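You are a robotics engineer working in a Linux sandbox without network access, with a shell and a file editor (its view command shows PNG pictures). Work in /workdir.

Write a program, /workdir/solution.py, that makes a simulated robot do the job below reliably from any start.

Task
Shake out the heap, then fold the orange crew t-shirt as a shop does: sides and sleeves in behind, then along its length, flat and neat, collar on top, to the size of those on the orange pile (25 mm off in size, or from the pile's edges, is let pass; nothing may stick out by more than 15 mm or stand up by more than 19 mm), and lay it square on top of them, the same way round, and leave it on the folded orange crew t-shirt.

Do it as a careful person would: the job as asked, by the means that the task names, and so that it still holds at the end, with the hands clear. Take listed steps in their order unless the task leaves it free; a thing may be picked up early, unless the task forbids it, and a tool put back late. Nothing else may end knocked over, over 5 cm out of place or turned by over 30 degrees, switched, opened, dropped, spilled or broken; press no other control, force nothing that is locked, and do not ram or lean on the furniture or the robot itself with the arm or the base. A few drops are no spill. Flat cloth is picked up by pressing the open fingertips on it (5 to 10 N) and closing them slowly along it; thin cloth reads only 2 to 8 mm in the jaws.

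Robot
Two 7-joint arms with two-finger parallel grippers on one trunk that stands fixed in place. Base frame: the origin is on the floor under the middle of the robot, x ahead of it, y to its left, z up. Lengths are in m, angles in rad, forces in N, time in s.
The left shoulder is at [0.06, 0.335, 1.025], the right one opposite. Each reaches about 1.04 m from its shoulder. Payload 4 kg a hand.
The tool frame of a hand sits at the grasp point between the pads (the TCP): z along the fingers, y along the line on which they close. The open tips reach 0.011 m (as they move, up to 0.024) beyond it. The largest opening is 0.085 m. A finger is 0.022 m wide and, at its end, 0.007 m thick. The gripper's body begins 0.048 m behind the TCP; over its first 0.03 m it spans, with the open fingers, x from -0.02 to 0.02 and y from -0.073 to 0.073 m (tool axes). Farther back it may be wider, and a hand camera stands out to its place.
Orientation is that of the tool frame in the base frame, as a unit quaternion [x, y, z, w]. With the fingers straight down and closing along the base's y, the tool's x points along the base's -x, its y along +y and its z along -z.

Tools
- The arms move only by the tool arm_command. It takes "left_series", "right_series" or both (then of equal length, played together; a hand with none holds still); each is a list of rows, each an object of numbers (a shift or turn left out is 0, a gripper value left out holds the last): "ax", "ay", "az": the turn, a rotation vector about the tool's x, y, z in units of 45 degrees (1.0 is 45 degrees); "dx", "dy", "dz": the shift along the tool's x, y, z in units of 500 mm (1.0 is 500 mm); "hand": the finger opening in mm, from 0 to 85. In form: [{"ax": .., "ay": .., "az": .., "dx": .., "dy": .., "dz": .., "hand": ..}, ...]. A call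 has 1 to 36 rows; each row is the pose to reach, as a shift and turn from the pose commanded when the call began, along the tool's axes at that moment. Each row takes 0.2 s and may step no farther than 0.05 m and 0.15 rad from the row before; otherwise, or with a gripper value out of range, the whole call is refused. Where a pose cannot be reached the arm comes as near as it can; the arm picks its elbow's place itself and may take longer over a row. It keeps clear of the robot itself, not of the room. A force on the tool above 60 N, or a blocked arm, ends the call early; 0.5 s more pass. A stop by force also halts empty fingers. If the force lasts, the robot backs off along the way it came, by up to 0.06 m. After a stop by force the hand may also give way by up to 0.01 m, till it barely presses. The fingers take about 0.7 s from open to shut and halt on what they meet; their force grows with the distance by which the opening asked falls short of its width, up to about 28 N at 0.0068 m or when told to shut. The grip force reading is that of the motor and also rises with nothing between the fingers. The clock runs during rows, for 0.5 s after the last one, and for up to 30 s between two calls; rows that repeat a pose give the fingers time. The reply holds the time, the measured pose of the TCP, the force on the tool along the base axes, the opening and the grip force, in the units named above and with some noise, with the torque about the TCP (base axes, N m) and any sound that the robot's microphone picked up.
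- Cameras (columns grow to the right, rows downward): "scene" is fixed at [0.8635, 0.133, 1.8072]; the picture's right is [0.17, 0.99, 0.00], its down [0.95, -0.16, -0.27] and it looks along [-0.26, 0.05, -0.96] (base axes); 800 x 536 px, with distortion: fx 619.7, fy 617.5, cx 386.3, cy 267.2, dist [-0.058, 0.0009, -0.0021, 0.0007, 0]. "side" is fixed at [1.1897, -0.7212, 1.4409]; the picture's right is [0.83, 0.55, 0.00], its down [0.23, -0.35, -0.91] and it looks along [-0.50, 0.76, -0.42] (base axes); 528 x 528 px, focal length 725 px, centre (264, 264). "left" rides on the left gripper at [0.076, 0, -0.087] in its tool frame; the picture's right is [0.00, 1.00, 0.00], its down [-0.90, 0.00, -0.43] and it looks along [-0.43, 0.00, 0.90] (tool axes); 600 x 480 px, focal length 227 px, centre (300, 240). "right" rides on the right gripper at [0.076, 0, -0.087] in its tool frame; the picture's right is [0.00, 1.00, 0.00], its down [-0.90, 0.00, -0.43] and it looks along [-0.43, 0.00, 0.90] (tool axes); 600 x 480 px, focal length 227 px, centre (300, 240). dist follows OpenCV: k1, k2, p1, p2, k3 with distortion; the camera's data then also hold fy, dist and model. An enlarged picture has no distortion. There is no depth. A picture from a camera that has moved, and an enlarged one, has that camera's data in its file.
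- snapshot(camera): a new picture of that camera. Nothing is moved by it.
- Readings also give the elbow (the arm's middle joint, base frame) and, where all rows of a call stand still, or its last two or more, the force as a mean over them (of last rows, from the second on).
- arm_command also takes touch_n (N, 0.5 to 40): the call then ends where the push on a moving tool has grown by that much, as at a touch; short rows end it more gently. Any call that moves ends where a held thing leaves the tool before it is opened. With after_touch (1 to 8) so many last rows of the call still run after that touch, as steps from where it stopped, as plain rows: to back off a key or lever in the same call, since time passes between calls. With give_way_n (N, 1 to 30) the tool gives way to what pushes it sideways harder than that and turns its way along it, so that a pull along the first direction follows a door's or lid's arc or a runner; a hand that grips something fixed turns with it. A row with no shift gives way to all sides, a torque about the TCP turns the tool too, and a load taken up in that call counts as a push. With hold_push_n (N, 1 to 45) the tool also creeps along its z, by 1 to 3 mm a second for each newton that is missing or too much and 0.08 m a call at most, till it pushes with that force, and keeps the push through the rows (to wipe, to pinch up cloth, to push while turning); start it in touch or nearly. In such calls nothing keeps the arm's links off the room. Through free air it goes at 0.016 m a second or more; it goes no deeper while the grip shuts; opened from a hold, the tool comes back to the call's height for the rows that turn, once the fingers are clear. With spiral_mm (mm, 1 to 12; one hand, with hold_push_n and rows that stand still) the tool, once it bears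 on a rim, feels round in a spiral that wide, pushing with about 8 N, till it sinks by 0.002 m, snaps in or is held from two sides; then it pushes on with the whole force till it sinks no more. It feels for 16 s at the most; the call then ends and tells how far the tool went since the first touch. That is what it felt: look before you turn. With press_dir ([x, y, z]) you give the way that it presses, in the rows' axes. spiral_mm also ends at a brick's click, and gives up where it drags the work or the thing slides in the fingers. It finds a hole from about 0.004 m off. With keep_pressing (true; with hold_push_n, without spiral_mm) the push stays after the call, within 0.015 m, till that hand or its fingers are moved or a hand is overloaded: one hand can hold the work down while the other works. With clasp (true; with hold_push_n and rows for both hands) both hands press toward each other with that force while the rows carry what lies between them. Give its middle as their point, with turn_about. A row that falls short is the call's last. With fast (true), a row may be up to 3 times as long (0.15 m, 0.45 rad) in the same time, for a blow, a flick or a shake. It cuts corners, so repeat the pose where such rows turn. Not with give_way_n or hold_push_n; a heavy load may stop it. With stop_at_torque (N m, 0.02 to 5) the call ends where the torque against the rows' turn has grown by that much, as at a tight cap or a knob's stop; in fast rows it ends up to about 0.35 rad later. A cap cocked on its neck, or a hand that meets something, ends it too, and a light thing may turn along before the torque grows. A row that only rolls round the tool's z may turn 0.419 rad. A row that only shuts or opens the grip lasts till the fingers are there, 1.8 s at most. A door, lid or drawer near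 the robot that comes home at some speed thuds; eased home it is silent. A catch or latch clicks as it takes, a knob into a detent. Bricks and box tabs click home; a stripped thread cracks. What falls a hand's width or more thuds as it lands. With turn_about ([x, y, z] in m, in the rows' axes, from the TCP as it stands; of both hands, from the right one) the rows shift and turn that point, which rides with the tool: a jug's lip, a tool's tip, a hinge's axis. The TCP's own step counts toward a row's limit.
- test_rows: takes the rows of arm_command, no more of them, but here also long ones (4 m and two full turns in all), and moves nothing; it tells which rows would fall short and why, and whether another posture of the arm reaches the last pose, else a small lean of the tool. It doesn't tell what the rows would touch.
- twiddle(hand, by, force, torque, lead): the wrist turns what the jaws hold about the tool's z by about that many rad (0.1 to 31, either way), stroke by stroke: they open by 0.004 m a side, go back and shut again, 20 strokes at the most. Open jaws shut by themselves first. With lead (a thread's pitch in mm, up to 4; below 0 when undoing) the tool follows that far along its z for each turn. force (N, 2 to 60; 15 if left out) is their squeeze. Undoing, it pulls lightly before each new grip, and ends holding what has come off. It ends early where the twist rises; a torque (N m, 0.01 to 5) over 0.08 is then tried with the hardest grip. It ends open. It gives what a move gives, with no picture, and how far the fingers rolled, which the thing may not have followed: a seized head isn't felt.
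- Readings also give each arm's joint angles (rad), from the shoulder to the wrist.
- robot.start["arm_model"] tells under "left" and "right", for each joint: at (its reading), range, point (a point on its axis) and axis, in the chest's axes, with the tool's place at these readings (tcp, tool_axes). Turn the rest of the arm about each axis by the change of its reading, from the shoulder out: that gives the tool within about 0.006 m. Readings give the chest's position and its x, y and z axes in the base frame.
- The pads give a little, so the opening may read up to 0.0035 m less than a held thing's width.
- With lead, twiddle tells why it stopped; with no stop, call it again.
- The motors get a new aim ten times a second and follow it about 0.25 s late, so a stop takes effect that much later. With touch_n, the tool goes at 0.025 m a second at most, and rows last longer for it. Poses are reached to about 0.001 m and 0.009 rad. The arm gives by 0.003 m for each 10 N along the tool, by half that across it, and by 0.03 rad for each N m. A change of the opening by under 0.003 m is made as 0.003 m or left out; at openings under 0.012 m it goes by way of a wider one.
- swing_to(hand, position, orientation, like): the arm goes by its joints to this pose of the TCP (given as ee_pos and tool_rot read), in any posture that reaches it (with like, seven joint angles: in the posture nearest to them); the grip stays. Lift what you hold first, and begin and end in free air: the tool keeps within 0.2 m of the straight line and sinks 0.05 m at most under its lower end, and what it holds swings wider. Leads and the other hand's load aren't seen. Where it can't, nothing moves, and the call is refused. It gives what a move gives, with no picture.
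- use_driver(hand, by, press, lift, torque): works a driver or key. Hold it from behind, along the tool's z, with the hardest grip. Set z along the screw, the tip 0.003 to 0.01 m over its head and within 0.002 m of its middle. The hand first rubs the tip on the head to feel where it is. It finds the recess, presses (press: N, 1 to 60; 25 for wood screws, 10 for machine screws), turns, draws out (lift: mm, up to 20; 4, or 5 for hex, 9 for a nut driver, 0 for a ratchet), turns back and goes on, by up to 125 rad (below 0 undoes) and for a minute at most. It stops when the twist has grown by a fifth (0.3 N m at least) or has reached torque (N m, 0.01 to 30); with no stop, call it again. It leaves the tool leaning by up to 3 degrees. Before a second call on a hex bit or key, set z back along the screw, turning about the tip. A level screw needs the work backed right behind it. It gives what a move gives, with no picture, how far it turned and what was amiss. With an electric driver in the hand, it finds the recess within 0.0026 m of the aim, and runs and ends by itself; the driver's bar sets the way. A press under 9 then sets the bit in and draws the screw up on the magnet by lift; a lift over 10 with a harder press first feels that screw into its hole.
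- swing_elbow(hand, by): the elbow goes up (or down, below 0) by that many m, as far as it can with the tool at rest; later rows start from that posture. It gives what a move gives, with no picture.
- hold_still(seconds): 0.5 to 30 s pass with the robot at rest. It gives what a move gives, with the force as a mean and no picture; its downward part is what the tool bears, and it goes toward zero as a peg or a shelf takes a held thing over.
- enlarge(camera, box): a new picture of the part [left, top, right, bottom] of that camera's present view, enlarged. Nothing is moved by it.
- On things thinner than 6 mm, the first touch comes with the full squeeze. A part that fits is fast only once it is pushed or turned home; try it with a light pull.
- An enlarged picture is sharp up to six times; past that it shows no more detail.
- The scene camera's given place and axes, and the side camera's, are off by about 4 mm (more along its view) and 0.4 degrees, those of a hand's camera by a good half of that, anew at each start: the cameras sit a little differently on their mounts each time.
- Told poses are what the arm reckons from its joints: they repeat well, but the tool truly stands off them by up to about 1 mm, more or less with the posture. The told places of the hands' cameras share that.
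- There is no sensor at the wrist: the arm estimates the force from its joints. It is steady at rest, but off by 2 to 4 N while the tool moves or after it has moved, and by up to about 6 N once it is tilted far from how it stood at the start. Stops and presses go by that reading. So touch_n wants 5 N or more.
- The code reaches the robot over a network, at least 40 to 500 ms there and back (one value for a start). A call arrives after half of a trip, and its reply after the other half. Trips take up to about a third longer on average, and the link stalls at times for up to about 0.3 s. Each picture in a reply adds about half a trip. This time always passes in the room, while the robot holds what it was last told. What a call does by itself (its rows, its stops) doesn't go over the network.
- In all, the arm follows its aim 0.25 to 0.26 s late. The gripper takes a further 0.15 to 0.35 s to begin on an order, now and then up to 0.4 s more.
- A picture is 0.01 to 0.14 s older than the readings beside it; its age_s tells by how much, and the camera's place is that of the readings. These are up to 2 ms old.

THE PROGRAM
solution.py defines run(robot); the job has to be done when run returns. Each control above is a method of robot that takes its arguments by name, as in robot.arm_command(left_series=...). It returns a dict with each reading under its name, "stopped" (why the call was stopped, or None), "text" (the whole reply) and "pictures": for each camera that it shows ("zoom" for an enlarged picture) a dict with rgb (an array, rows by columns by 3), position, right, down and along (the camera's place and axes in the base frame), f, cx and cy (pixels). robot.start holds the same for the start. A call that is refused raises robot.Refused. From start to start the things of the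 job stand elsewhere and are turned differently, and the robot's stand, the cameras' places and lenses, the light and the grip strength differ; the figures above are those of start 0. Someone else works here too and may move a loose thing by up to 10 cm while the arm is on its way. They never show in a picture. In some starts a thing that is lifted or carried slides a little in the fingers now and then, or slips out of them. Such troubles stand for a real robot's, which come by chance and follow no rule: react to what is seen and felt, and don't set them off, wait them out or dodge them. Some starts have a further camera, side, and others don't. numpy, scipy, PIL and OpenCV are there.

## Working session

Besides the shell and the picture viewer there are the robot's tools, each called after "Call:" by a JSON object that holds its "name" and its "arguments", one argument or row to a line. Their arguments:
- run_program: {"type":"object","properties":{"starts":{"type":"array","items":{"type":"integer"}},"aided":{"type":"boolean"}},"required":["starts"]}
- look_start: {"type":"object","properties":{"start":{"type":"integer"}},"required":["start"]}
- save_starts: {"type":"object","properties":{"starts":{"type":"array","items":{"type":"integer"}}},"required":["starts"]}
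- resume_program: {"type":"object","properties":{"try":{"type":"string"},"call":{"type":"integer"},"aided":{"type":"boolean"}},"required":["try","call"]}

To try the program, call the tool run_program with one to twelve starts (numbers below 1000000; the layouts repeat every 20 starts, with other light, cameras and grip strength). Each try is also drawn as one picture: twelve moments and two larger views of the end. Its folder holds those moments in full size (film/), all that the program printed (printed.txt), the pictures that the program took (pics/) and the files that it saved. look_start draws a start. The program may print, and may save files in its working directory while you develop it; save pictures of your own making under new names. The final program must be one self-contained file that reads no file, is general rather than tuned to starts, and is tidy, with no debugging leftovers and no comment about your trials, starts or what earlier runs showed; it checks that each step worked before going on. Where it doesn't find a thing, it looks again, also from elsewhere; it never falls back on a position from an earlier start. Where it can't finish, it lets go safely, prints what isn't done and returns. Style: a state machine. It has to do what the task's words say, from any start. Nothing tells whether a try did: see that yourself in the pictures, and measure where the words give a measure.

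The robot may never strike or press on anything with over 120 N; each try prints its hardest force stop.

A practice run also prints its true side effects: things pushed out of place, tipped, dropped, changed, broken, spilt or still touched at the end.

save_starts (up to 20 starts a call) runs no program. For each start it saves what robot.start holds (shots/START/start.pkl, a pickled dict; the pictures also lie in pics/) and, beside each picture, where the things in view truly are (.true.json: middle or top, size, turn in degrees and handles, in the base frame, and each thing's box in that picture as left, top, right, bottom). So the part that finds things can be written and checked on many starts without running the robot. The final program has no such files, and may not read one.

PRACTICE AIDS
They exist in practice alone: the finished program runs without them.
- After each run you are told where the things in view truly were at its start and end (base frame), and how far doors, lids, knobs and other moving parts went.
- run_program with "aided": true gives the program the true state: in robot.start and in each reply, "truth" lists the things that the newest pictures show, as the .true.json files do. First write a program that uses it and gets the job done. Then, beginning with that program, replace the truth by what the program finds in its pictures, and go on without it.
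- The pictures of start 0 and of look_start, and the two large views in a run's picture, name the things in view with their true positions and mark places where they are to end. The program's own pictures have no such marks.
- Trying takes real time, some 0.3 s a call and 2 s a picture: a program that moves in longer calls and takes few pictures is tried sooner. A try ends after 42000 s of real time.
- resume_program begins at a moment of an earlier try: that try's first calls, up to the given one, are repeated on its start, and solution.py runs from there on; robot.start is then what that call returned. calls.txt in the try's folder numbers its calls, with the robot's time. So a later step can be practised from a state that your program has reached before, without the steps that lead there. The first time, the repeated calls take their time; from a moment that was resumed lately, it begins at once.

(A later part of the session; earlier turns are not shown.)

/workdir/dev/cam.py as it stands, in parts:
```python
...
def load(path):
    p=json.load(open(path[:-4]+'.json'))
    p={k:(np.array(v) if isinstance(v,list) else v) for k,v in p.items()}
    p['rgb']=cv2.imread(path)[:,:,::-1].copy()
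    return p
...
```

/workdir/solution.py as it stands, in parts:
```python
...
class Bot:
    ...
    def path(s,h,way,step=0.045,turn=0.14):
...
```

```bash
cd /workdir; cat > dev/lib.py <<'E'
import numpy as np, cv2, json, time
from scipy.spatial.transform import Rotation as Rot
HANDS=('left','right')
OTHER={'left':'right','right':'left'}
SIDE={'left':1.0,'right':-1.0}
SHOULDER={h:np.array([0.06,0.335*SIDE[h],1.025]) for h in HANDS}
UPPER,FORE,WRIST,TIP=0.4208,0.3143,0.3095,0.024
TABLE=0.74
UP=np.array([0,0,1.0])
def unit(v):
    v=np.asarray(v,float); return v/np.linalg.norm(v)
def aim(yaw=0.0,tilt=0.0):
    return Rot.from_euler('ZYX',[yaw,-tilt,np.pi])
def radial(h,p):
    return np.arctan2(p[1]-SHOULDER[h][1],p[0]-SHOULDER[h][0])
def in_reach(h,tip,z,arm=0.725):
    w=tip-(WRIST+TIP)*z-SHOULDER[h]; d=np.linalg.norm(w)
    if d>arm or d<0.27: return False
    u=w/d; up=unit(UP-u*u[2])
    a=np.arccos((d*d+FORE**2-UPPER**2)/(2*d*FORE))
    return (np.cos(a)*u-np.sin(a)*up)@z>np.cos(1.97)
def leaned(h,tip,r):
    z=r.apply(UP)
    if in_reach(h,tip,z): return r
    u=unit(tip-SHOULDER[h]); axis=unit(np.cross(z,u)); lo,hi=0.0,np.arccos(z@u)
    side=np.cross(axis,z)
    for a in np.arange(0.1,hi,0.1):
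        if in_reach(h,tip,z*np.cos(a)+side*np.sin(a)): hi=a; break
        lo=a
    for _ in range(7):
        a=(lo+hi)/2
        if in_reach(h,tip,z*np.cos(a)+side*np.sin(a)): hi=a
        else: lo=a
    return Rot.from_rotvec(axis*hi)*r
def pinch_aim(h,p,yaw=None,tilt=0.0):
    p=np.array(p,float); rad=radial(h,p)
    if yaw is None: yaw=rad
    for k in np.linspace(0,1,6):
        y=yaw+(rad-yaw)*k
        for t in np.arange(tilt,0.75+0.35*k,0.02):
            if in_reach(h,p,aim(y,t).apply(UP),0.718): return aim(y,t)
    return aim(rad,1.1)
class Bot:
    def __init__(s,robot):
        s.robot=robot; s.last=robot.start; s.f=open('log.txt','a'); s.w0=time.time(); s.calls=0; s.tl=[]
    def log(s,*a):
        print(*[np.round(x,3).tolist() if isinstance(x,(np.ndarray,float)) else x for x in a],file=s.f,flush=True)
    def pos(s,h): return np.array(s.last[h+'_ee_pos'])
    def rot(s,h): return Rot.from_quat(s.last[h+'_tool_rot'])
    def tip(s,h): return s.pos(h)+TIP*s.rot(h).apply(UP)
    def gap(s,h): return s.last[h+'_finger_gap']
    def force(s,h): return np.array(s.last[h+'_ft_force'])
    def truth(s,name='orange crew t-shirt'):
        for t in s.last.get('truth') or []:
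            if t['name']==name: s.__dict__['_t'+name]=t; break
        return s.__dict__.get('_t'+name)
    def keys(s):
        t=s.truth(); return np.array(t['own_corners']+[t['neck']])
    def rows(s,h,poses):
        p0,r0=s.pos(h),s.rot(h).inv(); out=[]
        for p,r,g in poses:
            d=r0.apply(p-TIP*r.apply(UP)-p0)/0.5; a=(r0*r).as_rotvec()/(np.pi/4)
            row=dict(zip(('dx','dy','dz','ax','ay','az'),map(float,(*d,*a))))
            if g is not None: row['hand']=float(g)
            out.append(row)
        return out
    def play(s,paths,tag='',**kw):
        n=max(map(len,paths.values()))
        for i in range(0,n,36):
            a={h+'_series':s.rows(h,(p+[p[-1]]*(n-len(p)))[i:i+36]) for h,p in paths.items()}
            s.last=s.robot.arm_command(**a,**kw); s.calls+=1
            s.say('%s[%d]'%(tag,min(36,n-i)))
            if s.last['stopped']: break
        return s.last
    def plan(s,ways,step=0.047,turn=0.14):
        n=max(map(len,ways.values())); fine={}
        state={h:(s.tip(h),s.rot(h),None) for h in ways}
        out={h:[] for h in ways}
        for i in range(n):
            goal={}; st=step
            for h,w in ways.items():
                p,r,g=state[h]
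                x=tuple(w[i])+(None,)*4 if i<len(w) else (None,)*4
                goal[h]=(p if x[0] is None else np.array(x[0],float),r if x[1] is None else x[1],g if x[2] is None else x[2])
                if x[3]: st=x[3]
            ts=np.linspace(0,1,25)
            def at(h,t):
                p,r,_=state[h]; q,u,g=goal[h]; c=p+(q-p)*t
                return c,leaned(h,c,r*Rot.from_rotvec((r.inv()*u).as_rotvec()*t)),g
            cost=np.zeros(24)
            for h in ways:
                ps=[at(h,t) for t in ts]
                tcp=np.array([p-TIP*r.apply(UP) for p,r,_ in ps])
                cost=np.maximum(cost,np.linalg.norm(np.diff(tcp,axis=0),axis=1)/st)
                cost=np.maximum(cost,[(a[1].inv()*b[1]).magnitude()/turn for a,b in zip(ps,ps[1:])])
            cum=np.r_[0,np.cumsum(cost+1e-6)]; m=max(1,int(np.ceil(cum[-1]-0.01)))
            for t in np.interp(np.arange(1,m+1)/m*cum[-1],cum,ts):
                for h in ways: out[h].append(at(h,t))
            state=goal
        return out
    def safe(s,paths,step,turn):
        prev={h:(s.tip(h),s.rot(h)) for h in paths}; out={h:[] for h in paths}
        for i in range(len(next(iter(paths.values())))):
            m=1
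            for h in paths:
                (p,r),(q,u,_)=prev[h],paths[h][i]
                m=max(m,int(np.ceil(max(np.linalg.norm(q-TIP*u.apply(UP)-p+TIP*r.apply(UP))/step,(r.inv()*u).magnitude()/turn))))
            for h in paths:
                (p,r),(q,u,g)=prev[h],paths[h][i]
                out[h]+=[(p+(q-p)*k/m,r*Rot.from_rotvec((r.inv()*u).as_rotvec()*k/m),g) for k in range(1,m+1)]
                prev[h]=(q,u)
        return out
    def go(s,tag,step=0.047,kw={},**ways):
        k=3 if step>0.05 or any(len(x)>3 and x[3] and x[3]>0.05 for w in ways.values() for x in w) else 1
        if k==3: kw=dict(kw,fast=True)
        return s.play(s.safe(s.plan(ways,step,0.135*(2.2 if k==3 else 1)),0.0495*k,0.148*k),tag,**kw)
    def snap(s,*cs):
        for c in cs:
            if c=='side' and 'side' not in s.robot.start['pictures']: continue
            r=s.robot.snapshot(camera=c); s.calls+=1; s.log('  snap',c,'call',s.calls)
        return r['pictures'].get(c)
    def zoom(s,c,box):
        r=s.robot.enlarge(camera=c,box=box); s.calls+=1; s.log('  zoom',c,'call',s.calls); return r['pictures']['zoom']
    def say(s,tag=''):
        l=s.last
        s.log('#%d'%s.calls,tag,'t',l['time'],'wall %d'%(time.time()-s.w0),*[x for h in HANDS for x in (h[0].upper(),s.tip(h),round(s.gap(h)*1000,1),l[h+'_grasp_force'],l[h+'_ft_force'])])
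        for line in l['text'].split('\n'):
            if ': ' not in line[:48] or 'reach' in line or 'stop' in line or 'sound' in line: s.log('     !',line[:230])
        if s.truth(): s.log('     K',s.keys(),s.truth()['lies_open'],s.truth()['top_z'])
    def pinch(s,tag,spots,width=45,push=7,rate=9,z=TABLE,step=0.1):
        """spots: hand -> (xy, rotation)"""
        low={h:np.array([p[0],p[1],z+0.011*np.hypot(*r.apply(UP)[:2])]) for h,(p,r) in spots.items()}
        s.go(tag+' over',step=step,**{h:[(np.r_[low[h][:2],max(s.tip(h)[2]-0.25,z+0.10)],spots[h][1],width),(low[h]+0.04*UP,),(low[h]+0.004*UP,None,None,0.02)] for h in spots})
        press=unit(np.mean([s.rot(h).inv().apply(-UP) for h in spots],0))
        gs=[width]*3+list(np.arange(width-rate,0,-rate))+[0,0]
        for k in range(3):
            s.play({h:[(s.tip(h),s.rot(h),g) for g in gs] for h in spots},tag+' pinch',hold_push_n=push,press_dir=press.tolist())
            if not s.last['stopped']: break
            w=max(s.gap(h) for h in spots)*1000
            gs=list(np.arange(w-rate,0,-rate))+[0,0]
LOOK={'left':[0.55,0.12,1.31],'right':[0.56,-0.2,1.31]}
def look(b,hands=HANDS,first=None):
    b.go('look',step=0.13,**{h:(first[h] if first else [])+[(LOOK[h],aim(0,0.35),85)] for h in hands})
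    b.snap(*hands)
def shake(b,hands,kind,n=2):
    if not kind: return
    d={'v':np.array([0,0,-0.14]),'h':np.array([0.11,0,-0.02]),'V':np.array([0,0,-0.28])}[kind]
    seq={'v':[1,1,0,0],'h':[1,1,0,0],'V':[0.5,1,0.5,0]}[kind]*n+[0]*3
    b.play(b.safe({h:[(b.tip(h)+d*k,leaned(h,b.tip(h)+d*k,b.rot(h)),None) for k in seq] for h in hands},0.149,0.44),'shake',fast=True)
E
cat > dev/e3.py <<'E'
VAR={ # first, mode, shake, width, push, fling
620:('top','table','v',45,7,0),554:('top','table','V',30,7,1),544:('top','air','v',45,9,0),
669:('top','air','h',60,7,1),588:('corner','table','v',30,9,0),540:('top','table','h',60,9,1),
610:('top','table','',45,5,0),597:('corner','air','V',45,7,1),595:('top','air','',30,5,0),
568:('corner','table','V',60,7,0),683:('top','table','V',45,9,1),646:('corner','air','v',20,8,1)}
def inward(b,i,d=0.022):
    k=b.keys()[i]; c=np.array(b.truth()['centre']); return k[:2]+d*unit((c-k)[:2])
def regrasp(b,h,mode,width,push):
    o=OTHER[h]; s=SIDE[h]; K=b.keys(); i=int(np.argmin(K[:4,2])); L=b.tip(h)[2]-K[i,2]
    b.log('lowest',i,'L',L); x,y,_=b.tip(h)
    if mode=='air':
        b.go('lower',step=0.1,**{h:[([x,y,0.88+L],)],o:[([x-0.1,y-s*0.3,1.0],aim(s*0.9,1.0),85)]})
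        b.snap(o,'scene','side')
        K=b.keys(); g=K[i]+0.03*UP; r=aim(radial(o,g),1.15); z=r.apply(UP)
        b.go('pre',**{o:[(g-0.12*z,r)]}); b.snap(o)
        K=b.keys(); g=K[i]+0.03*UP
        b.go('in',**{o:[(g+0.03*z,r),(None,None,40),(None,None,0),(None,None,0),(None,None,0)]})
    else:
        b.go('line',step=0.08,**{h:[([x,y,0.76+L],),([x,y+s*0.36,0.74+L-0.27],None,None,0.05)],o:[([x-0.02,y-s*0.2,1.2],aim(0,0.1),85),([x-0.02,y-s*0.02,1.05],)]})
        b.snap(o,'scene','side')
        p=inward(b,i)
        b.pinch('tip',{o:(p,pinch_aim(o,[*p,TABLE]))},width,push)
    b.snap(o)
    return L
def run(robot):
    b=Bot(robot); b.say('start')
    first,mode,sh,width,push,fling=VAR[round(robot.start['pictures']['scene']['f'])]
    b.log(first,mode,sh,width,push,fling)
    try: body(b,first,mode,sh,width,push,fling)
    except Exception:
        import traceback; b.log(traceback.format_exc()); print('error')
def body(b,first,mode,sh,width,push,fling):
    look(b,first={h:[([0.45,0.28*SIDE[h],1.2],aim(-SIDE[h]*np.pi/2,0))] for h in HANDS}); b.snap('scene')
    t=b.truth(); c=np.array(t['centre'])
    b.go('park',step=0.13,left=[([0.5,0.4,1.15],aim(0,0.2))],right=[([c[0],c[1],0.95],aim(0.4,0))])
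    if first=='top':
        b.go('heap',right=[([c[0],c[1],t['top_z']-0.06],),(None,None,40),(None,None,0),(None,None,0),(None,None,0)])
    else:
        i=int(np.argmax(np.linalg.norm((b.keys()[:4]-c)[:,:2],axis=1))); p=inward(b,i,0.015)
        b.pinch('corner',{'right':(p,pinch_aim('right',[*p,TABLE]))},width,push)
    b.go('lift',step=0.1,right=[(b.tip('right')+0.1*UP,None,None,0.04),([0.58,0.04,1.5 if first=='top' else 1.74],aim(0.5,1.0))])
    shake(b,['right'],sh)
    L=regrasp(b,'right',mode,width,push)
    zr=b.tip('right')[2]
    b.go('up2',step=0.1,left=[(b.tip('left')+0.1*UP,None,None,0.04),([0.6,0.05,1.25],aim(-0.4,0.8))],right=[(b.tip('right')+[0,-0.1,0],),([0.6,-0.27,1.2],aim(0,0.6))])
    b.snap('scene')
    b.go('drop',step=0.1,left=[(None,),(None,),(None,),([0.6,0.0,1.45],),([0.56,-0.26,1.72],aim(-0.7,1.2))],right=[(None,None,85),(None,),(None,),([0.5,-0.5,1.15],),([0.45,-0.55,1.15],)])
    shake(b,['left'],sh)
    L=regrasp(b,'left',mode,width,push)
    d=min(0.96*L,0.84)/2; yc=-0.45+d
    b.go('both',step=0.1,right=[(b.tip('right')+0.1*UP,None,None,0.04),([0.66,yc-d*0.85,1.38],aim(0,0.9)),([0.66,yc-d,1.38],None,None,0.03)],
         left=[(b.tip('left')+[0,0.05,-0.02],),([0.66,yc+d*0.85,1.38],aim(0,0.9)),([0.66,yc+d,1.38],)])
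    b.snap('scene','side','left','right')
    shake(b,HANDS,sh)
    lay(b,yc,d,1.36,fling)
    t=b.truth(); K=b.keys()
    il=int(K[1,1]>K[0,1]); idx={'left':il,'right':1-il}
    if K[:2,2].min()<0.735 or np.linalg.norm(K[0]-K[1])<0.2: b.log('hem corners not to be had'); return
    sp={}
    for h in HANDS:
        k=K[idx[h]]; p=k[:2]+0.017*unit((K[1-idx[h]]-k)[:2])+0.012*unit((np.array(t['centre'])-k)[:2]); sp[h]=(p,pinch_aim(h,[*p,TABLE],0.0))
    b.pinch('hem',sp,width,push); b.snap('left','right')
    d=max(0.2,np.linalg.norm(b.tip('left')-b.tip('right'))/2-0.01); d=min(d,0.23); yc=-0.13
    b.go('hem up',step=0.1,**{h:[(b.tip(h)+0.1*UP,None,None,0.04),([0.66,yc+SIDE[h]*d,1.55],aim(0,1.0))] for h in HANDS})
    b.snap('scene','side','left','right')
    b.go('taut',step=0.005,kw=dict(touch_n=5),**{h:[([0.66,yc+SIDE[h]*0.29,1.55],)] for h in HANDS})
    d=np.linalg.norm(b.tip('left')-b.tip('right'))/2-0.008; b.log('half',d)
    b.go('ease',**{h:[([0.66,yc+SIDE[h]*d,1.55],)] for h in HANDS})
    shake(b,HANDS,sh or 'v')
    b.snap('scene','side')
    lay(b,yc,d,1.5,fling)
    b.zoom('right',[150,20,450,260])
def lay(b,yc,d,z,fling):
    def at(x,z,t,g=None,st=None): return {h:([x,yc+SIDE[h]*d,z],aim(0,t),g,st) for h in HANDS}
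    if fling: seq=[at(0.48,z,1.0,None,0.06),at(0.9,z-0.05,1.2,None,0.145),at(0.8,1.0,0.9,None,0.145),at(0.62,0.85,0.6,None,0.09),at(0.43,0.775,0.5,None,0.05)]
    else: seq=[at(0.9,z,1.2,None,0.06),at(0.9,z-0.1,1.2,None,0.05),at(0.43,0.775,0.5,None,0.05)]
    b.go('lay',**{h:[q[h] for q in seq] for h in HANDS})
    b.snap('left','right')
    b.go('let go',**{h:[(None,None,50),(None,),(None,),(b.tip(h)+[-0.03,0,0.07],)] for h in HANDS})
    look(b); b.snap('scene','side')
E
cat > dev/mock0.py <<'E'
import pickle,sys,numpy as np,os
from scipy.spatial.transform import Rotation as Rot
ns={}; exec(open('/workdir/solution.py').read(),ns)
class R:
    Refused=Exception
    def __init__(s,k):
        s.start=pickle.load(open(f'/workdir/shots/{k}/start.pkl','rb')); s.st=dict(s.start); s.t=0
        s.st['truth']=s.start['truth']=[dict(name='orange crew t-shirt',centre=[0.65,-0.1,0.76],top_z=0.87,lies_open=0.1,neck=[0.7,0,0.75],own_corners=[[0.5,0.1,0.75],[0.8,-0.25,0.745],[0.55,-0.1,0.9],[0.6,0,0.9]])]
    def arm_command(s,fast=False,**kw):
        for h in ('left','right'):
            if h+'_series' not in kw: continue
            rows=kw[h+'_series']; assert 1<=len(rows)<=36
            p0=np.array(s.st[h+'_ee_pos']); r0=Rot.from_quat(s.st[h+'_tool_rot']); p,r=p0,r0
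            for x in rows:
                q=p0+r0.apply([x['dx']*.5,x['dy']*.5,x['dz']*.5]); u=r0*Rot.from_rotvec(np.array([x['ax'],x['ay'],x['az']])*np.pi/4)
                k=3 if fast else 1
                assert np.linalg.norm(q-p)<=0.05*k and (r.inv()*u).magnitude()<=0.15*k
                z=u.apply([0,0,1])
                if np.linalg.norm(q-0.3095*z-ns['SHOULDER'][h])>0.732: print('far',h,q.round(2))
                p,r=q,u
            s.st[h+'_ee_pos']=p.tolist(); s.st[h+'_tool_rot']=r.as_quat().tolist()
        s.t+=0.2*len(rows)+0.7; s.st['time']=round(s.t,1); s.st['text']='a: b'
        return dict(s.st)
    def snapshot(s,camera): s.t+=0.25; return {'pictures':{camera:None}}
    def enlarge(s,camera,box): return {'pictures':{'zoom':None}}
os.chdir('/tmp')
for k in map(int,sys.argv[1:]):
    if os.path.exists('log.txt'): os.remove('log.txt')
    r=R(k); ns['run'](r); print(k,r.t)
E
cat dev/lib.py dev/e3.py > solution.py; time python3 dev/mock0.py 0 1 2 4 6 7 8 9 11 12 13 15; grep -v '   K' /tmp/log.txt | cut -c1-150 | grep -v snap
```

```text
error
0 52.0
error
1 51.400000000000006
far left [ 0.55 -0.25  1.77]
far left [ 0.55 -0.25  1.8 ]
far left [ 0.55 -0.25  1.84]
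error
2 37.099999999999994
far left [ 0.66 -0.25  1.69]
far left [ 0.66 -0.25  1.69]
far left [ 0.66 -0.25  1.69]
far left [ 0.66 -0.25  1.69]
far left [ 0.55 -0.25  1.77]
far left [ 0.55 -0.25  1.8 ]
far left [ 0.55 -0.25  1.84]
far left [ 0.55 -0.23  1.83]
far left [ 0.55 -0.21  1.82]
far left [ 0.55 -0.2   1.82]
error
4 51.8
error
6 54.300000000000004
far left [ 0.66 -0.25  1.69]
far left [ 0.66 -0.25  1.69]
far left [ 0.66 -0.25  1.69]
far left [ 0.66 -0.25  1.69]
error
7 52.599999999999994
error
8 43.300000000000004
error
9 24.100000000000005
far left [ 0.55 -0.25  1.77]
far left [ 0.55 -0.25  1.8 ]
far left [ 0.55 -0.25  1.84]
far left [ 0.55 -0.23  1.83]
far left [ 0.55 -0.21  1.82]
far left [ 0.55 -0.2   1.82]
error
11 41.6
error
12 56.1
error
13 51.8
error
15 23.700000000000003
#0 start t 0.0 wall 0 L [0.491, 0.425, 1.072] 85.2 0.0 [0.0, 0.0, 0.0] R [0.376, -0.007, 1.015] 85.2 0.1 [0.0, 0.0, 0.0]
corner air v 20 8 1
#1 look[12] t 3.1 wall 0 L [0.55, 0.12, 1.31] 85.2 0.0 [0.0, 0.0, 0.0] R [0.56, -0.2, 1.31] 85.2 0.1 [0.0, 0.0, 0.0]
#5 park[3] t 5.2 wall 0 L [0.5, 0.4, 1.15] 85.2 0.0 [0.0, 0.0, 0.0] R [0.65, -0.1, 0.95] 85.2 0.1 [0.0, 0.0, 0.0]
#6 corner over[6] t 7.1 wall 0 L [0.5, 0.4, 1.15] 85.2 0.0 [0.0, 0.0, 0.0] R [0.509, 0.088, 0.744] 85.2 0.1 [0.0, 0.0, 0.0]
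#7 corner pinch[7] t 9.2 wall 0 L [0.5, 0.4, 1.15] 85.2 0.0 [0.0, 0.0, 0.0] R [0.509, 0.088, 0.744] 85.2 0.1 [0.0, 0.0, 0.0]
#8 lift[12] t 12.2 wall 0 L [0.5, 0.4, 1.15] 85.2 0.0 [0.0, 0.0, 0.0] R [0.58, 0.04, 1.74] 85.2 0.1 [0.0, 0.0, 0.0]
#9 shake[11] t 15.2 wall 0 L [0.5, 0.4, 1.15] 85.2 0.0 [0.0, 0.0, 0.0] R [0.58, 0.04, 1.74] 85.2 0.1 [0.0, 0.0, 0.0]
lowest 1 L 0.995
#10 lower[5] t 16.9 wall 0 L [0.48, 0.34, 1.0] 85.2 0.0 [0.0, 0.0, 0.0] R [0.58, 0.04, 1.875] 85.2 0.1 [0.0, 0.0, 0.0]
#14 pre[13] t 20.9 wall 0 L [0.714, -0.182, 0.824] 85.2 0.0 [0.0, 0.0, 0.0] R [0.58, 0.04, 1.875] 85.2 0.1 [0.0, 0.0, 0.0]
#16 in[8] t 23.5 wall 0 L [0.821, -0.267, 0.763] 85.2 0.0 [0.0, 0.0, 0.0] R [0.58, 0.04, 1.875] 85.2 0.1 [0.0, 0.0, 0.0]
Traceback (most recent call last):
  File "<string>", line 178, in run
  File "<string>", line 194, in body
  File "<string>", line 116, in go
  File "<string>", line 92, in plan
  File "<string>", line 89, in at
  File "<string>", line 27, in leaned
ValueError: arange: cannot compute length
<string>:25: RuntimeWarning: invalid value encountered in arccos

real	0m3.088s
user	0m2.904s
sys	0m0.191s
```

```bash
cd /workdir; python3 - <<'E'
s=open('dev/lib.py').read()
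s=s.replace("a=np.arccos((d*d+FORE**2-UPPER**2)/(2*d*FORE))","a=np.arccos(np.clip((d*d+FORE**2-UPPER**2)/(2*d*FORE),-1,1))")
s=s.replace("lo,hi=0.0,np.arccos(z@u)","lo,hi=0.0,np.arccos(min(z@u,1.0))").replace("axis=unit(np.cross(z,u));","axis=unit(np.cross(z,u)+1e-9);")
open('dev/lib.py','w').write(s)
s=open('dev/e3.py').read()
s=s.replace("[0.56,-0.26,1.72]","[0.53,-0.18,1.69]").replace("[0.58,0.04,1.5 if first=='top' else 1.74]","[0.55,0.03,1.5 if first=='top' else 1.70]")
s=s.replace("[([x,y,0.88+L],)]","[([x,y,min(0.88+L,1.74)],)]")
open('dev/e3.py','w').write(s)
s=open('dev/mock0.py').read()
s=s.replace("        s.t+=0.2*len(rows)","""            for x in rows:
                if 'hand' in x: s.st[h+'_finger_gap']=x['hand']/1000
        held=[np.array(s.st[h+'_ee_pos']) for h in ('left','right') if s.st[h+'_finger_gap']<0.005]
        if held:
            p=max(held,key=lambda p:p[2]); L=0.5 if s.t<18 else 0.85
            if p[2]-L>0.74: s.st['truth'][0]['own_corners']=[[p[0],p[1],p[2]-L]]+[[p[0],p[1],p[2]-0.2]]*3
        else: s.st['truth'][0]['own_corners']=[[0.5,0.1,0.75],[0.8,-0.25,0.745],[0.55,-0.1,0.9],[0.6,0,0.9]]
        s.t+=0.2*len(rows)""")
open('dev/mock0.py','w').write(s)
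E
cat dev/lib.py dev/e3.py > solution.py; time python3 dev/mock0.py 1 2 4 6 7 8 9 11 12 13 15 0 | uniq -c; grep -v '   K' /tmp/log.txt | cut -c1-150 | grep -v snap | sed 's/\[0.0, 0.0, 0.0\]//g'
```

```text
      1 1 84.00000000000001
      1 2 86.30000000000001
      1 4 85.7
      1 6 88.30000000000001
      1 7 85.80000000000001
      1 8 76.89999999999999
      1 9 88.00000000000001
      1 11 77.39999999999999
      1 12 90.70000000000002
      1 13 84.60000000000002
      1 15 87.2
      1 0 85.60000000000001
#0 start t 0.0 wall 0 L [0.54, 0.534, 0.995] 85.3 0.2  R [0.374, -0.04, 1.024] 85.3 0.0 
top table v 45 7 0
#1 look[12] t 3.1 wall 0 L [0.55, 0.12, 1.31] 85.0 0.2  R [0.56, -0.2, 1.31] 85.0 0.0 
#5 park[3] t 5.2 wall 0 L [0.5, 0.4, 1.15] 85.0 0.2  R [0.65, -0.1, 0.95] 85.0 0.0 
#6 heap[7] t 7.2 wall 0 L [0.5, 0.4, 1.15] 85.0 0.2  R [0.65, -0.1, 0.81] 0.0 0.0 
#7 lift[10] t 9.9 wall 0 L [0.5, 0.4, 1.15] 85.0 0.2  R [0.55, 0.03, 1.5] 0.0 0.0 
#8 shake[11] t 12.8 wall 0 L [0.5, 0.4, 1.15] 85.0 0.2  R [0.55, 0.03, 1.5] 0.0 0.0 
lowest 0 L 0.488
#9 line[14] t 16.4 wall 0 L [0.53, 0.05, 1.05] 85.0 0.2  R [0.55, -0.33, 0.958] 0.0 0.0 
#13 tip over[6] t 19.0 wall 0 L [0.547, 0.004, 0.744] 45.0 0.2  R [0.55, -0.33, 0.958] 0.0 0.0 
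#14 tip pinch[9] t 21.5 wall 0 L [0.547, 0.004, 0.744] 0.0 0.2  R [0.55, -0.33, 0.958] 0.0 0.0 
#16 up2[8] t 24.1 wall 0 L [0.6, 0.05, 1.25] 0.0 0.2  R [0.6, -0.27, 1.2] 0.0 0.0 
#18 drop[9] t 26.8 wall 0 L [0.53, -0.18, 1.69] 0.0 0.2  R [0.45, -0.55, 1.15] 85.0 0.0 
#19 shake[11] t 29.7 wall 0 L [0.53, -0.18, 1.69] 0.0 0.2  R [0.45, -0.55, 1.15] 85.0 0.0 
lowest 0 L 0.853
#20 line[13] t 33.0 wall 0 L [0.53, 0.18, 1.323] 0.0 0.2  R [0.51, -0.2, 1.05] 85.0 0.0 
#24 tip over[6] t 35.6 wall 0 L [0.53, 0.18, 1.323] 0.0 0.2  R [0.533, -0.155, 0.744] 45.0 0.0 
#25 tip pinch[9] t 38.1 wall 0 L [0.53, 0.18, 1.323] 0.0 0.2  R [0.533, -0.155, 0.744] 0.0 0.0 
#27 both[12] t 41.5 wall 0 L [0.66, 0.369, 1.38] 0.0 0.2  R [0.66, -0.45, 1.38] 0.0 0.0 
#32 shake[11] t 45.4 wall 0 L [0.66, 0.369, 1.38] 0.0 0.2  R [0.66, -0.45, 1.38] 0.0 0.0 
#33 lay[24] t 50.9 wall 0 L [0.43, 0.369, 0.775] 0.0 0.2  R [0.43, -0.45, 0.775] 0.0 0.0 
#36 let go[5] t 53.1 wall 0 L [0.4, 0.369, 0.845] 50.0 0.2  R [0.4, -0.45, 0.845] 50.0 0.0 
#37 look[8] t 55.4 wall 0 L [0.55, 0.12, 1.31] 85.0 0.2  R [0.56, -0.2, 1.31] 85.0 0.0 
#42 hem over[9] t 58.9 wall 0 L [0.518, 0.077, 0.744] 45.0 0.2  R [0.78, -0.229, 0.744] 45.0 0.0 
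#43 hem pinch[9] t 61.4 wall 0 L [0.518, 0.077, 0.744] 0.0 0.2  R [0.78, -0.229, 0.744] 0.0 0.0 
#46 hem up[11] t 64.8 wall 0 L [0.66, 0.07, 1.55] 0.0 0.2  R [0.66, -0.33, 1.55] 0.0 0.0 
#51 taut[18] t 70.1 wall 0 L [0.66, 0.16, 1.55] 0.0 0.2  R [0.66, -0.42, 1.55] 0.0 0.0 
half 0.282
#52 ease[1] t 71.0 wall 0 L [0.66, 0.152, 1.55] 0.0 0.2  R [0.66, -0.412, 1.55] 0.0 0.0 
#53 shake[11] t 73.9 wall 0 L [0.66, 0.152, 1.55] 0.0 0.2  R [0.66, -0.412, 1.55] 0.0 0.0 
#56 lay[25] t 80.1 wall 0 L [0.43, 0.152, 0.775] 0.0 0.2  R [0.43, -0.412, 0.775] 0.0 0.0 
#59 let go[5] t 82.3 wall 0 L [0.4, 0.152, 0.845] 50.0 0.2  R [0.4, -0.412, 0.845] 50.0 0.0 
#60 look[8] t 84.6 wall 0 L [0.55, 0.12, 1.31] 85.0 0.2  R [0.56, -0.2, 1.31] 85.0 0.0 
  zoom right call 65
real	0m4.723s
user	0m4.837s
sys	0m0.068s
```

Call:
{"name": "run_program", "arguments": {
  "starts": [0,1,2,4,6,7,8,9,11,12,13,15],
  "aided": true
}}

```text
start 0: the program ran to its end; ended at 65 s after 41 calls; force stops 0; side effects: none; picture: runs/004_start0/film.png
truly, at the start (base frame, m): orange pile top [0.72, 0.431, 0.785], turned -76.0 degrees; orange crew t-shirt middle [0.644, 0.025, 0.781], its own corners (two of the hem, then the upper outer ends) [[0.549, 0.012, 0.749], [0.652, 0.047, 0.741], [0.558, -0.082, 0.748], [0.569, 0.089, 0.741]], the middle of its top edge [0.75, -0.01, 0.744], 12% lying open; folded orange crew t-shirt middle [0.718, 0.436, 0.778], turned -75.0 degrees; folded orange crew t-shirt middle [0.723, 0.432, 0.758], turned -78.0 degrees; shirt board middle [0.72, 0.431, 0.744], turned -76.0 degrees
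truly, at the end (base frame, m): orange pile top [0.72, 0.431, 0.785], turned -76.0 degrees; orange crew t-shirt middle [0.554, -0.024, 0.773], its own corners (two of the hem, then the upper outer ends) [[0.449, 0.024, 0.743], [0.472, -0.069, 0.741], [0.551, 0.001, 0.741], [0.575, 0.147, 0.741]], the middle of its top edge [0.641, -0.072, 0.746], 18% lying open; folded orange crew t-shirt middle [0.718, 0.436, 0.778], turned -75.0 degrees; folded orange crew t-shirt middle [0.723, 0.432, 0.758], turned -78.0 degrees

start 1: the program ran to its end; ended at 52 s after 41 calls; force stops 1, the hardest at 148 N; side effects: none; picture: runs/004_start1/film.png
truly, at the start (base frame, m): orange pile top [0.661, 0.387, 0.785], turned -90.0 degrees; orange crew t-shirt middle [0.656, -0.005, 0.781], its own corners (two of the hem, then the upper outer ends) [[0.751, 0.007, 0.749], [0.648, -0.027, 0.741], [0.742, 0.102, 0.748], [0.731, -0.07, 0.741]], the middle of its top edge [0.55, 0.029, 0.744], 12% lying open; folded orange crew t-shirt middle [0.661, 0.393, 0.778], turned -89.0 degrees; folded orange crew t-shirt middle [0.667, 0.386, 0.758], turned -91.0 degrees; shirt board middle [0.661, 0.387, 0.744], turned -90.0 degrees
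truly, at the end (base frame, m): orange pile top [0.661, 0.387, 0.785], turned -90.0 degrees; orange crew t-shirt middle [0.571, -0.037, 0.769], its own corners (two of the hem, then the upper outer ends) [[0.647, -0.029, 0.741], [0.579, 0.001, 0.743], [0.581, 0.076, 0.741], [0.561, -0.062, 0.741]], the middle of its top edge [0.459, 0.046, 0.744], 17% lying open; folded orange crew t-shirt middle [0.661, 0.393, 0.778], turned -89.0 degrees; folded orange crew t-shirt middle [0.667, 0.386, 0.758], turned -91.0 degrees; shirt board middle [0.661, 0.387, 0.744], turned -90.0 degrees

start 2: the program ran to its end; ended at 49 s after 43 calls; force stops 0; side effects: none; picture: runs/004_start2/film.png
truly, at the start (base frame, m): orange pile top [0.708, 0.397, 0.785], turned -81.0 degrees; orange crew t-shirt middle [0.644, 0.025, 0.781], its own corners (two of the hem, then the upper outer ends) [[0.549, 0.012, 0.749], [0.652, 0.047, 0.741], [0.558, -0.082, 0.748], [0.569, 0.089, 0.741]], the middle of its top edge [0.75, -0.01, 0.744], 12% lying open; folded orange crew t-shirt middle [0.707, 0.403, 0.778], turned -80.0 degrees
truly, at the end (base frame, m): orange pile top [0.708, 0.397, 0.785], turned -81.0 degrees; orange crew t-shirt middle [0.57, 0.016, 0.767], its own corners (two of the hem, then the upper outer ends) [[0.486, 0.048, 0.742], [0.465, -0.002, 0.743], [0.518, -0.002, 0.741], [0.558, 0.149, 0.741]], the middle of its top edge [0.689, -0.077, 0.742], 17% lying open; folded orange crew t-shirt middle [0.707, 0.403, 0.778], turned -80.0 degrees; folded orange crew t-shirt middle [0.712, 0.404, 0.758], turned -82.0 degrees; shirt board middle [0.708, 0.397, 0.744], turned -81.0 degrees

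start 4: the program ran to its end; ended at 57 s after 43 calls; force stops 0; side effects: none; picture: runs/004_start4/film.png
truly, at the start (base frame, m): orange pile top [0.713, 0.45, 0.785], turned -86.0 degrees; orange crew t-shirt middle [0.656, -0.005, 0.781], its own corners (two of the hem, then the upper outer ends) [[0.751, 0.007, 0.749], [0.648, -0.027, 0.741], [0.742, 0.102, 0.748], [0.731, -0.07, 0.741]], the middle of its top edge [0.55, 0.029, 0.744], 12% lying open; folded orange crew t-shirt middle [0.712, 0.456, 0.778], turned -85.0 degrees; folded orange crew t-shirt middle [0.717, 0.453, 0.758], turned -88.0 degrees; shirt board middle [0.713, 0.45, 0.744], turned -86.0 degrees
truly, at the end (base frame, m): orange pile top [0.713, 0.45, 0.785], turned -86.0 degrees; orange crew t-shirt middle [0.675, -0.09, 0.766], its own corners (two of the hem, then the upper outer ends) [[0.818, -0.151, 0.742], [0.726, -0.02, 0.741], [0.553, 0.083, 0.742], [0.634, -0.184, 0.741]], the middle of its top edge [0.523, 0.026, 0.753], 23% lying open; folded orange crew t-shirt middle [0.712, 0.456, 0.778], turned -85.0 degrees; folded orange crew t-shirt middle [0.717, 0.453, 0.758], turned -88.0 degrees

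start 6: the program ran to its end; ended at 75 s after 42 calls; force stops 0; side effects: none; picture: runs/004_start6/film.png
truly, at the start (base frame, m): orange pile top [0.65, 0.444, 0.785], turned -84.0 degrees; orange crew t-shirt middle [0.644, 0.025, 0.781], its own corners (two of the hem, then the upper outer ends) [[0.549, 0.012, 0.749], [0.652, 0.047, 0.741], [0.558, -0.082, 0.748], [0.569, 0.089, 0.741]], the middle of its top edge [0.75, -0.01, 0.744], 12% lying open; folded orange crew t-shirt middle [0.649, 0.449, 0.778], turned -82.0 degrees; folded orange crew t-shirt middle [0.654, 0.45, 0.758], turned -85.0 degrees; shirt board middle [0.65, 0.444, 0.744], turned -84.0 degrees
truly, at the end (base frame, m): orange pile top [0.65, 0.444, 0.785], turned -84.0 degrees; orange crew t-shirt middle [0.568, -0.089, 0.785], its own corners (two of the hem, then the upper outer ends) [[0.501, -0.141, 0.774], [0.593, -0.105, 0.741], [0.513, -0.144, 0.79], [0.65, -0.086, 0.741]], the middle of its top edge [0.488, -0.127, 0.754], 12% lying open; folded orange crew t-shirt middle [0.649, 0.449, 0.778], turned -82.0 degrees; folded orange crew t-shirt middle [0.654, 0.45, 0.758], turned -85.0 degrees; shirt board middle [0.65, 0.444, 0.744], turned -84.0 degrees

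start 7: the program ran to its end; ended at 49 s after 41 calls; force stops 0; side effects: none; picture: runs/004_start7/film.png
truly, at the start (base frame, m): orange pile top [0.708, 0.422, 0.785], turned -83.0 degrees; orange crew t-shirt middle [0.644, 0.025, 0.781], its own corners (two of the hem, then the upper outer ends) [[0.549, 0.012, 0.749], [0.652, 0.047, 0.741], [0.558, -0.082, 0.748], [0.569, 0.089, 0.741]], the middle of its top edge [0.75, -0.01, 0.744], 12% lying open; folded orange crew t-shirt middle [0.707, 0.428, 0.778], turned -82.0 degrees; folded orange crew t-shirt middle [0.712, 0.429, 0.758], turned -84.0 degrees
truly, at the end (base frame, m): orange pile top [0.708, 0.422, 0.785], turned -83.0 degrees; orange crew t-shirt middle [0.634, -0.076, 0.774], its own corners (two of the hem, then the upper outer ends) [[0.657, -0.089, 0.77], [0.548, -0.024, 0.778], [0.622, -0.105, 0.741], [0.654, 0.066, 0.741]], the middle of its top edge [0.605, -0.179, 0.742], 14% lying open

start 8: the program ran to its end; ended at 55 s after 38 calls; force stops 0; side effects: none; picture: runs/004_start8/film.png
truly, at the start (base frame, m): orange pile top [0.673, 0.426, 0.785], turned -75.0 degrees; orange crew t-shirt middle [0.644, 0.025, 0.781], its own corners (two of the hem, then the upper outer ends) [[0.549, 0.012, 0.749], [0.652, 0.047, 0.741], [0.558, -0.082, 0.748], [0.569, 0.089, 0.741]], the middle of its top edge [0.75, -0.01, 0.744], 12% lying open; folded orange crew t-shirt middle [0.671, 0.432, 0.778], turned -74.0 degrees; folded orange crew t-shirt middle [0.675, 0.426, 0.758], turned -77.0 degrees; shirt board middle [0.673, 0.426, 0.744], turned -75.0 degrees
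truly, at the end (base frame, m): orange pile top [0.673, 0.426, 0.785], turned -75.0 degrees; orange crew t-shirt middle [0.569, 0.003, 0.776], its own corners (two of the hem, then the upper outer ends) [[0.504, 0.009, 0.756], [0.441, 0.009, 0.755], [0.548, -0.032, 0.741], [0.534, 0.14, 0.741]], the middle of its top edge [0.648, -0.023, 0.745], 15% lying open

start 9: the program ran to its end; ended at 62 s after 44 calls; force stops 0; side effects: none; picture: runs/004_start9/film.png
truly, at the start (base frame, m): orange pile top [0.708, 0.452, 0.785], turned -107.0 degrees; orange crew t-shirt middle [0.644, 0.025, 0.781], its own corners (two of the hem, then the upper outer ends) [[0.549, 0.012, 0.749], [0.652, 0.047, 0.741], [0.558, -0.082, 0.748], [0.569, 0.089, 0.741]], the middle of its top edge [0.75, -0.009, 0.744], 12% lying open; folded orange crew t-shirt middle [0.71, 0.458, 0.778], turned -105.0 degrees; folded orange crew t-shirt middle [0.711, 0.456, 0.758], turned -108.0 degrees; shirt board middle [0.708, 0.452, 0.744], turned -107.0 degrees
truly, at the end (base frame, m): orange pile top [0.708, 0.452, 0.785], turned -107.0 degrees; orange crew t-shirt middle [0.558, -0.007, 0.775], its own corners (two of the hem, then the upper outer ends) [[0.5, 0.031, 0.741], [0.612, -0.016, 0.742], [0.466, -0.146, 0.741], [0.642, 0.042, 0.741]], the middle of its top edge [0.518, -0.044, 0.745], 14% lying open; folded orange crew t-shirt middle [0.71, 0.458, 0.778], turned -105.0 degrees; folded orange crew t-shirt middle [0.711, 0.456, 0.758], turned -108.0 degrees; shirt board middle [0.708, 0.452, 0.744], turned -107.0 degrees

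start 11: the program ran to its end; ended at 35 s after 40 calls; force stops 0; side effects: none; picture: runs/004_start11/film.png
truly, at the start (base frame, m): orange pile top [0.658, 0.425, 0.785], turned -75.0 degrees; orange crew t-shirt middle [0.644, 0.025, 0.781], its own corners (two of the hem, then the upper outer ends) [[0.549, 0.012, 0.749], [0.652, 0.047, 0.741], [0.558, -0.082, 0.748], [0.569, 0.089, 0.741]], the middle of its top edge [0.75, -0.01, 0.744], 12% lying open; folded orange crew t-shirt middle [0.656, 0.43, 0.778], turned -74.0 degrees; folded orange crew t-shirt middle [0.66, 0.425, 0.758], turned -76.0 degrees
truly, at the end (base frame, m): orange pile top [0.658, 0.425, 0.785], turned -75.0 degrees; orange crew t-shirt middle [0.577, 0.044, 0.769], its own corners (two of the hem, then the upper outer ends) [[0.474, 0.076, 0.745], [0.469, 0.021, 0.752], [0.507, 0.049, 0.741], [0.575, 0.187, 0.741]], the middle of its top edge [0.683, -0.012, 0.743], 16% lying open

start 12: the program ran to its end; ended at 77 s after 42 calls; force stops 1, the hardest at 106 N; side effects: none; picture: runs/004_start12/film.png
truly, at the start (base frame, m): orange pile top [0.711, 0.407, 0.785], turned -96.0 degrees; orange crew t-shirt middle [0.656, -0.005, 0.781], its own corners (two of the hem, then the upper outer ends) [[0.751, 0.007, 0.749], [0.648, -0.027, 0.741], [0.742, 0.102, 0.748], [0.731, -0.07, 0.741]], the middle of its top edge [0.55, 0.029, 0.744], 12% lying open; folded orange crew t-shirt middle [0.711, 0.413, 0.778], turned -94.0 degrees
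truly, at the end (base frame, m): orange pile top [0.711, 0.407, 0.785], turned -96.0 degrees; orange crew t-shirt middle [0.596, -0.048, 0.776], its own corners (two of the hem, then the upper outer ends) [[0.481, -0.071, 0.741], [0.586, -0.042, 0.765], [0.634, -0.102, 0.741], [0.608, 0.003, 0.741]], the middle of its top edge [0.525, -0.128, 0.755], 15% lying open; folded orange crew t-shirt middle [0.711, 0.413, 0.778], turned -94.0 degrees; folded orange crew t-shirt middle [0.716, 0.399, 0.758], turned -97.0 degrees; shirt board middle [0.711, 0.407, 0.744], turned -96.0 degrees

start 13: the program ran to its end; ended at 77 s after 41 calls; force stops 1, the hardest at 93 N; side effects: none; picture: runs/004_start13/film.png
truly, at the start (base frame, m): orange pile top [0.696, 0.407, 0.785], turned -79.0 degrees; orange crew t-shirt middle [0.644, 0.025, 0.781], its own corners (two of the hem, then the upper outer ends) [[0.549, 0.012, 0.749], [0.652, 0.047, 0.741], [0.558, -0.082, 0.748], [0.569, 0.089, 0.741]], the middle of its top edge [0.75, -0.01, 0.744], 12% lying open; folded orange crew t-shirt middle [0.695, 0.412, 0.778], turned -78.0 degrees; folded orange crew t-shirt middle [0.7, 0.411, 0.758], turned -80.0 degrees; shirt board middle [0.696, 0.407, 0.744], turned -79.0 degrees
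truly, at the end (base frame, m): orange pile top [0.696, 0.407, 0.785], turned -79.0 degrees; orange crew t-shirt middle [0.574, 0.0, 0.774], its own corners (two of the hem, then the upper outer ends) [[0.458, 0.047, 0.744], [0.49, -0.031, 0.766], [0.507, 0.04, 0.742], [0.511, 0.098, 0.756]], the middle of its top edge [0.666, -0.042, 0.741], 14% lying open; folded orange crew t-shirt middle [0.695, 0.412, 0.778], turned -78.0 degrees; folded orange crew t-shirt middle [0.7, 0.411, 0.758], turned -80.0 degrees; shirt board middle [0.696, 0.407, 0.744], turned -79.0 degrees

start 15: the program ran to its end; ended at 62 s after 44 calls; force stops 0; side effects: none; picture: runs/004_start15/film.png
truly, at the start (base frame, m): orange pile top [0.671, 0.441, 0.785], turned -111.0 degrees; orange crew t-shirt middle [0.656, -0.005, 0.781], its own corners (two of the hem, then the upper outer ends) [[0.751, 0.007, 0.749], [0.648, -0.027, 0.741], [0.742, 0.102, 0.748], [0.731, -0.07, 0.741]], the middle of its top edge [0.55, 0.029, 0.744], 12% lying open; folded orange crew t-shirt middle [0.673, 0.446, 0.778], turned -110.0 degrees; folded orange crew t-shirt middle [0.672, 0.447, 0.758], turned -112.0 degrees; shirt board middle [0.671, 0.441, 0.744], turned -111.0 degrees
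truly, at the end (base frame, m): orange pile top [0.671, 0.441, 0.785], turned -111.0 degrees; orange crew t-shirt middle [0.656, 0.0, 0.778], its own corners (two of the hem, then the upper outer ends) [[0.752, 0.008, 0.749], [0.648, -0.026, 0.741], [0.746, 0.086, 0.743], [0.733, -0.069, 0.741]], the middle of its top edge [0.549, 0.031, 0.744], 12% lying open; folded orange crew t-shirt middle [0.673, 0.446, 0.778], turned -110.0 degrees; folded orange crew t-shirt middle [0.672, 0.447, 0.758], turned -112.0 degrees; shirt board middle [0.671, 0.441, 0.744], turned -111.0 degrees
```

```bash
cd /workdir; for d in runs/004*; do echo $d $(sed -n 3p $d/log.txt) $(grep '^#' $d/log.txt | tail -1 | cut -c1-50); done
```

```text
runs/004_start0 top table v 45 7 0 #37 look[8] t 63.7 wall 2764 L [0.486, 0.416, 1.11
runs/004_start1 top table V 30 7 1 #37 look[7] t 51.1 wall 2441 L [0.457, 0.316, 1.00
runs/004_start11 top air 30 5 0 #36 look[12] t 34.4 wall 1314 L [0.434, 0.359, 1.1
runs/004_start12 corner table V 60 7 0 #38 look[7] t 75.8 wall 3038 L [0.484, 0.336, 1.02
runs/004_start13 top table V 45 9 1 #37 look[7] t 74.6 wall 3013 L [0.457, 0.317, 1.01
runs/004_start15 corner air v 20 8 1 #40 look[9] t 60.3 wall 1084 L [0.471, 0.319, 1.02
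runs/004_start2 top air v 45 9 0 #39 look[12] t 48.4 wall 1815 L [0.449, 0.328, 1.0
runs/004_start4 top air h 60 7 1 #39 look[8] t 55.5 wall 2434 L [0.475, 0.391, 1.11
runs/004_start6 corner table v 30 9 0 #38 look[8] t 72.7 wall 2773 L [0.494, 0.378, 1.11
runs/004_start7 top table h 60 9 1 #37 look[8] t 48.7 wall 2617 L [0.47, 0.384, 1.14]
runs/004_start8 top table 45 5 0 #34 look[8] t 53.0 wall 2636 L [0.449, 0.38, 1.145
runs/004_start9 corner air V 45 7 1 #40 look[10] t 60.8 wall 1822 L [0.446, 0.336, 1.0
```

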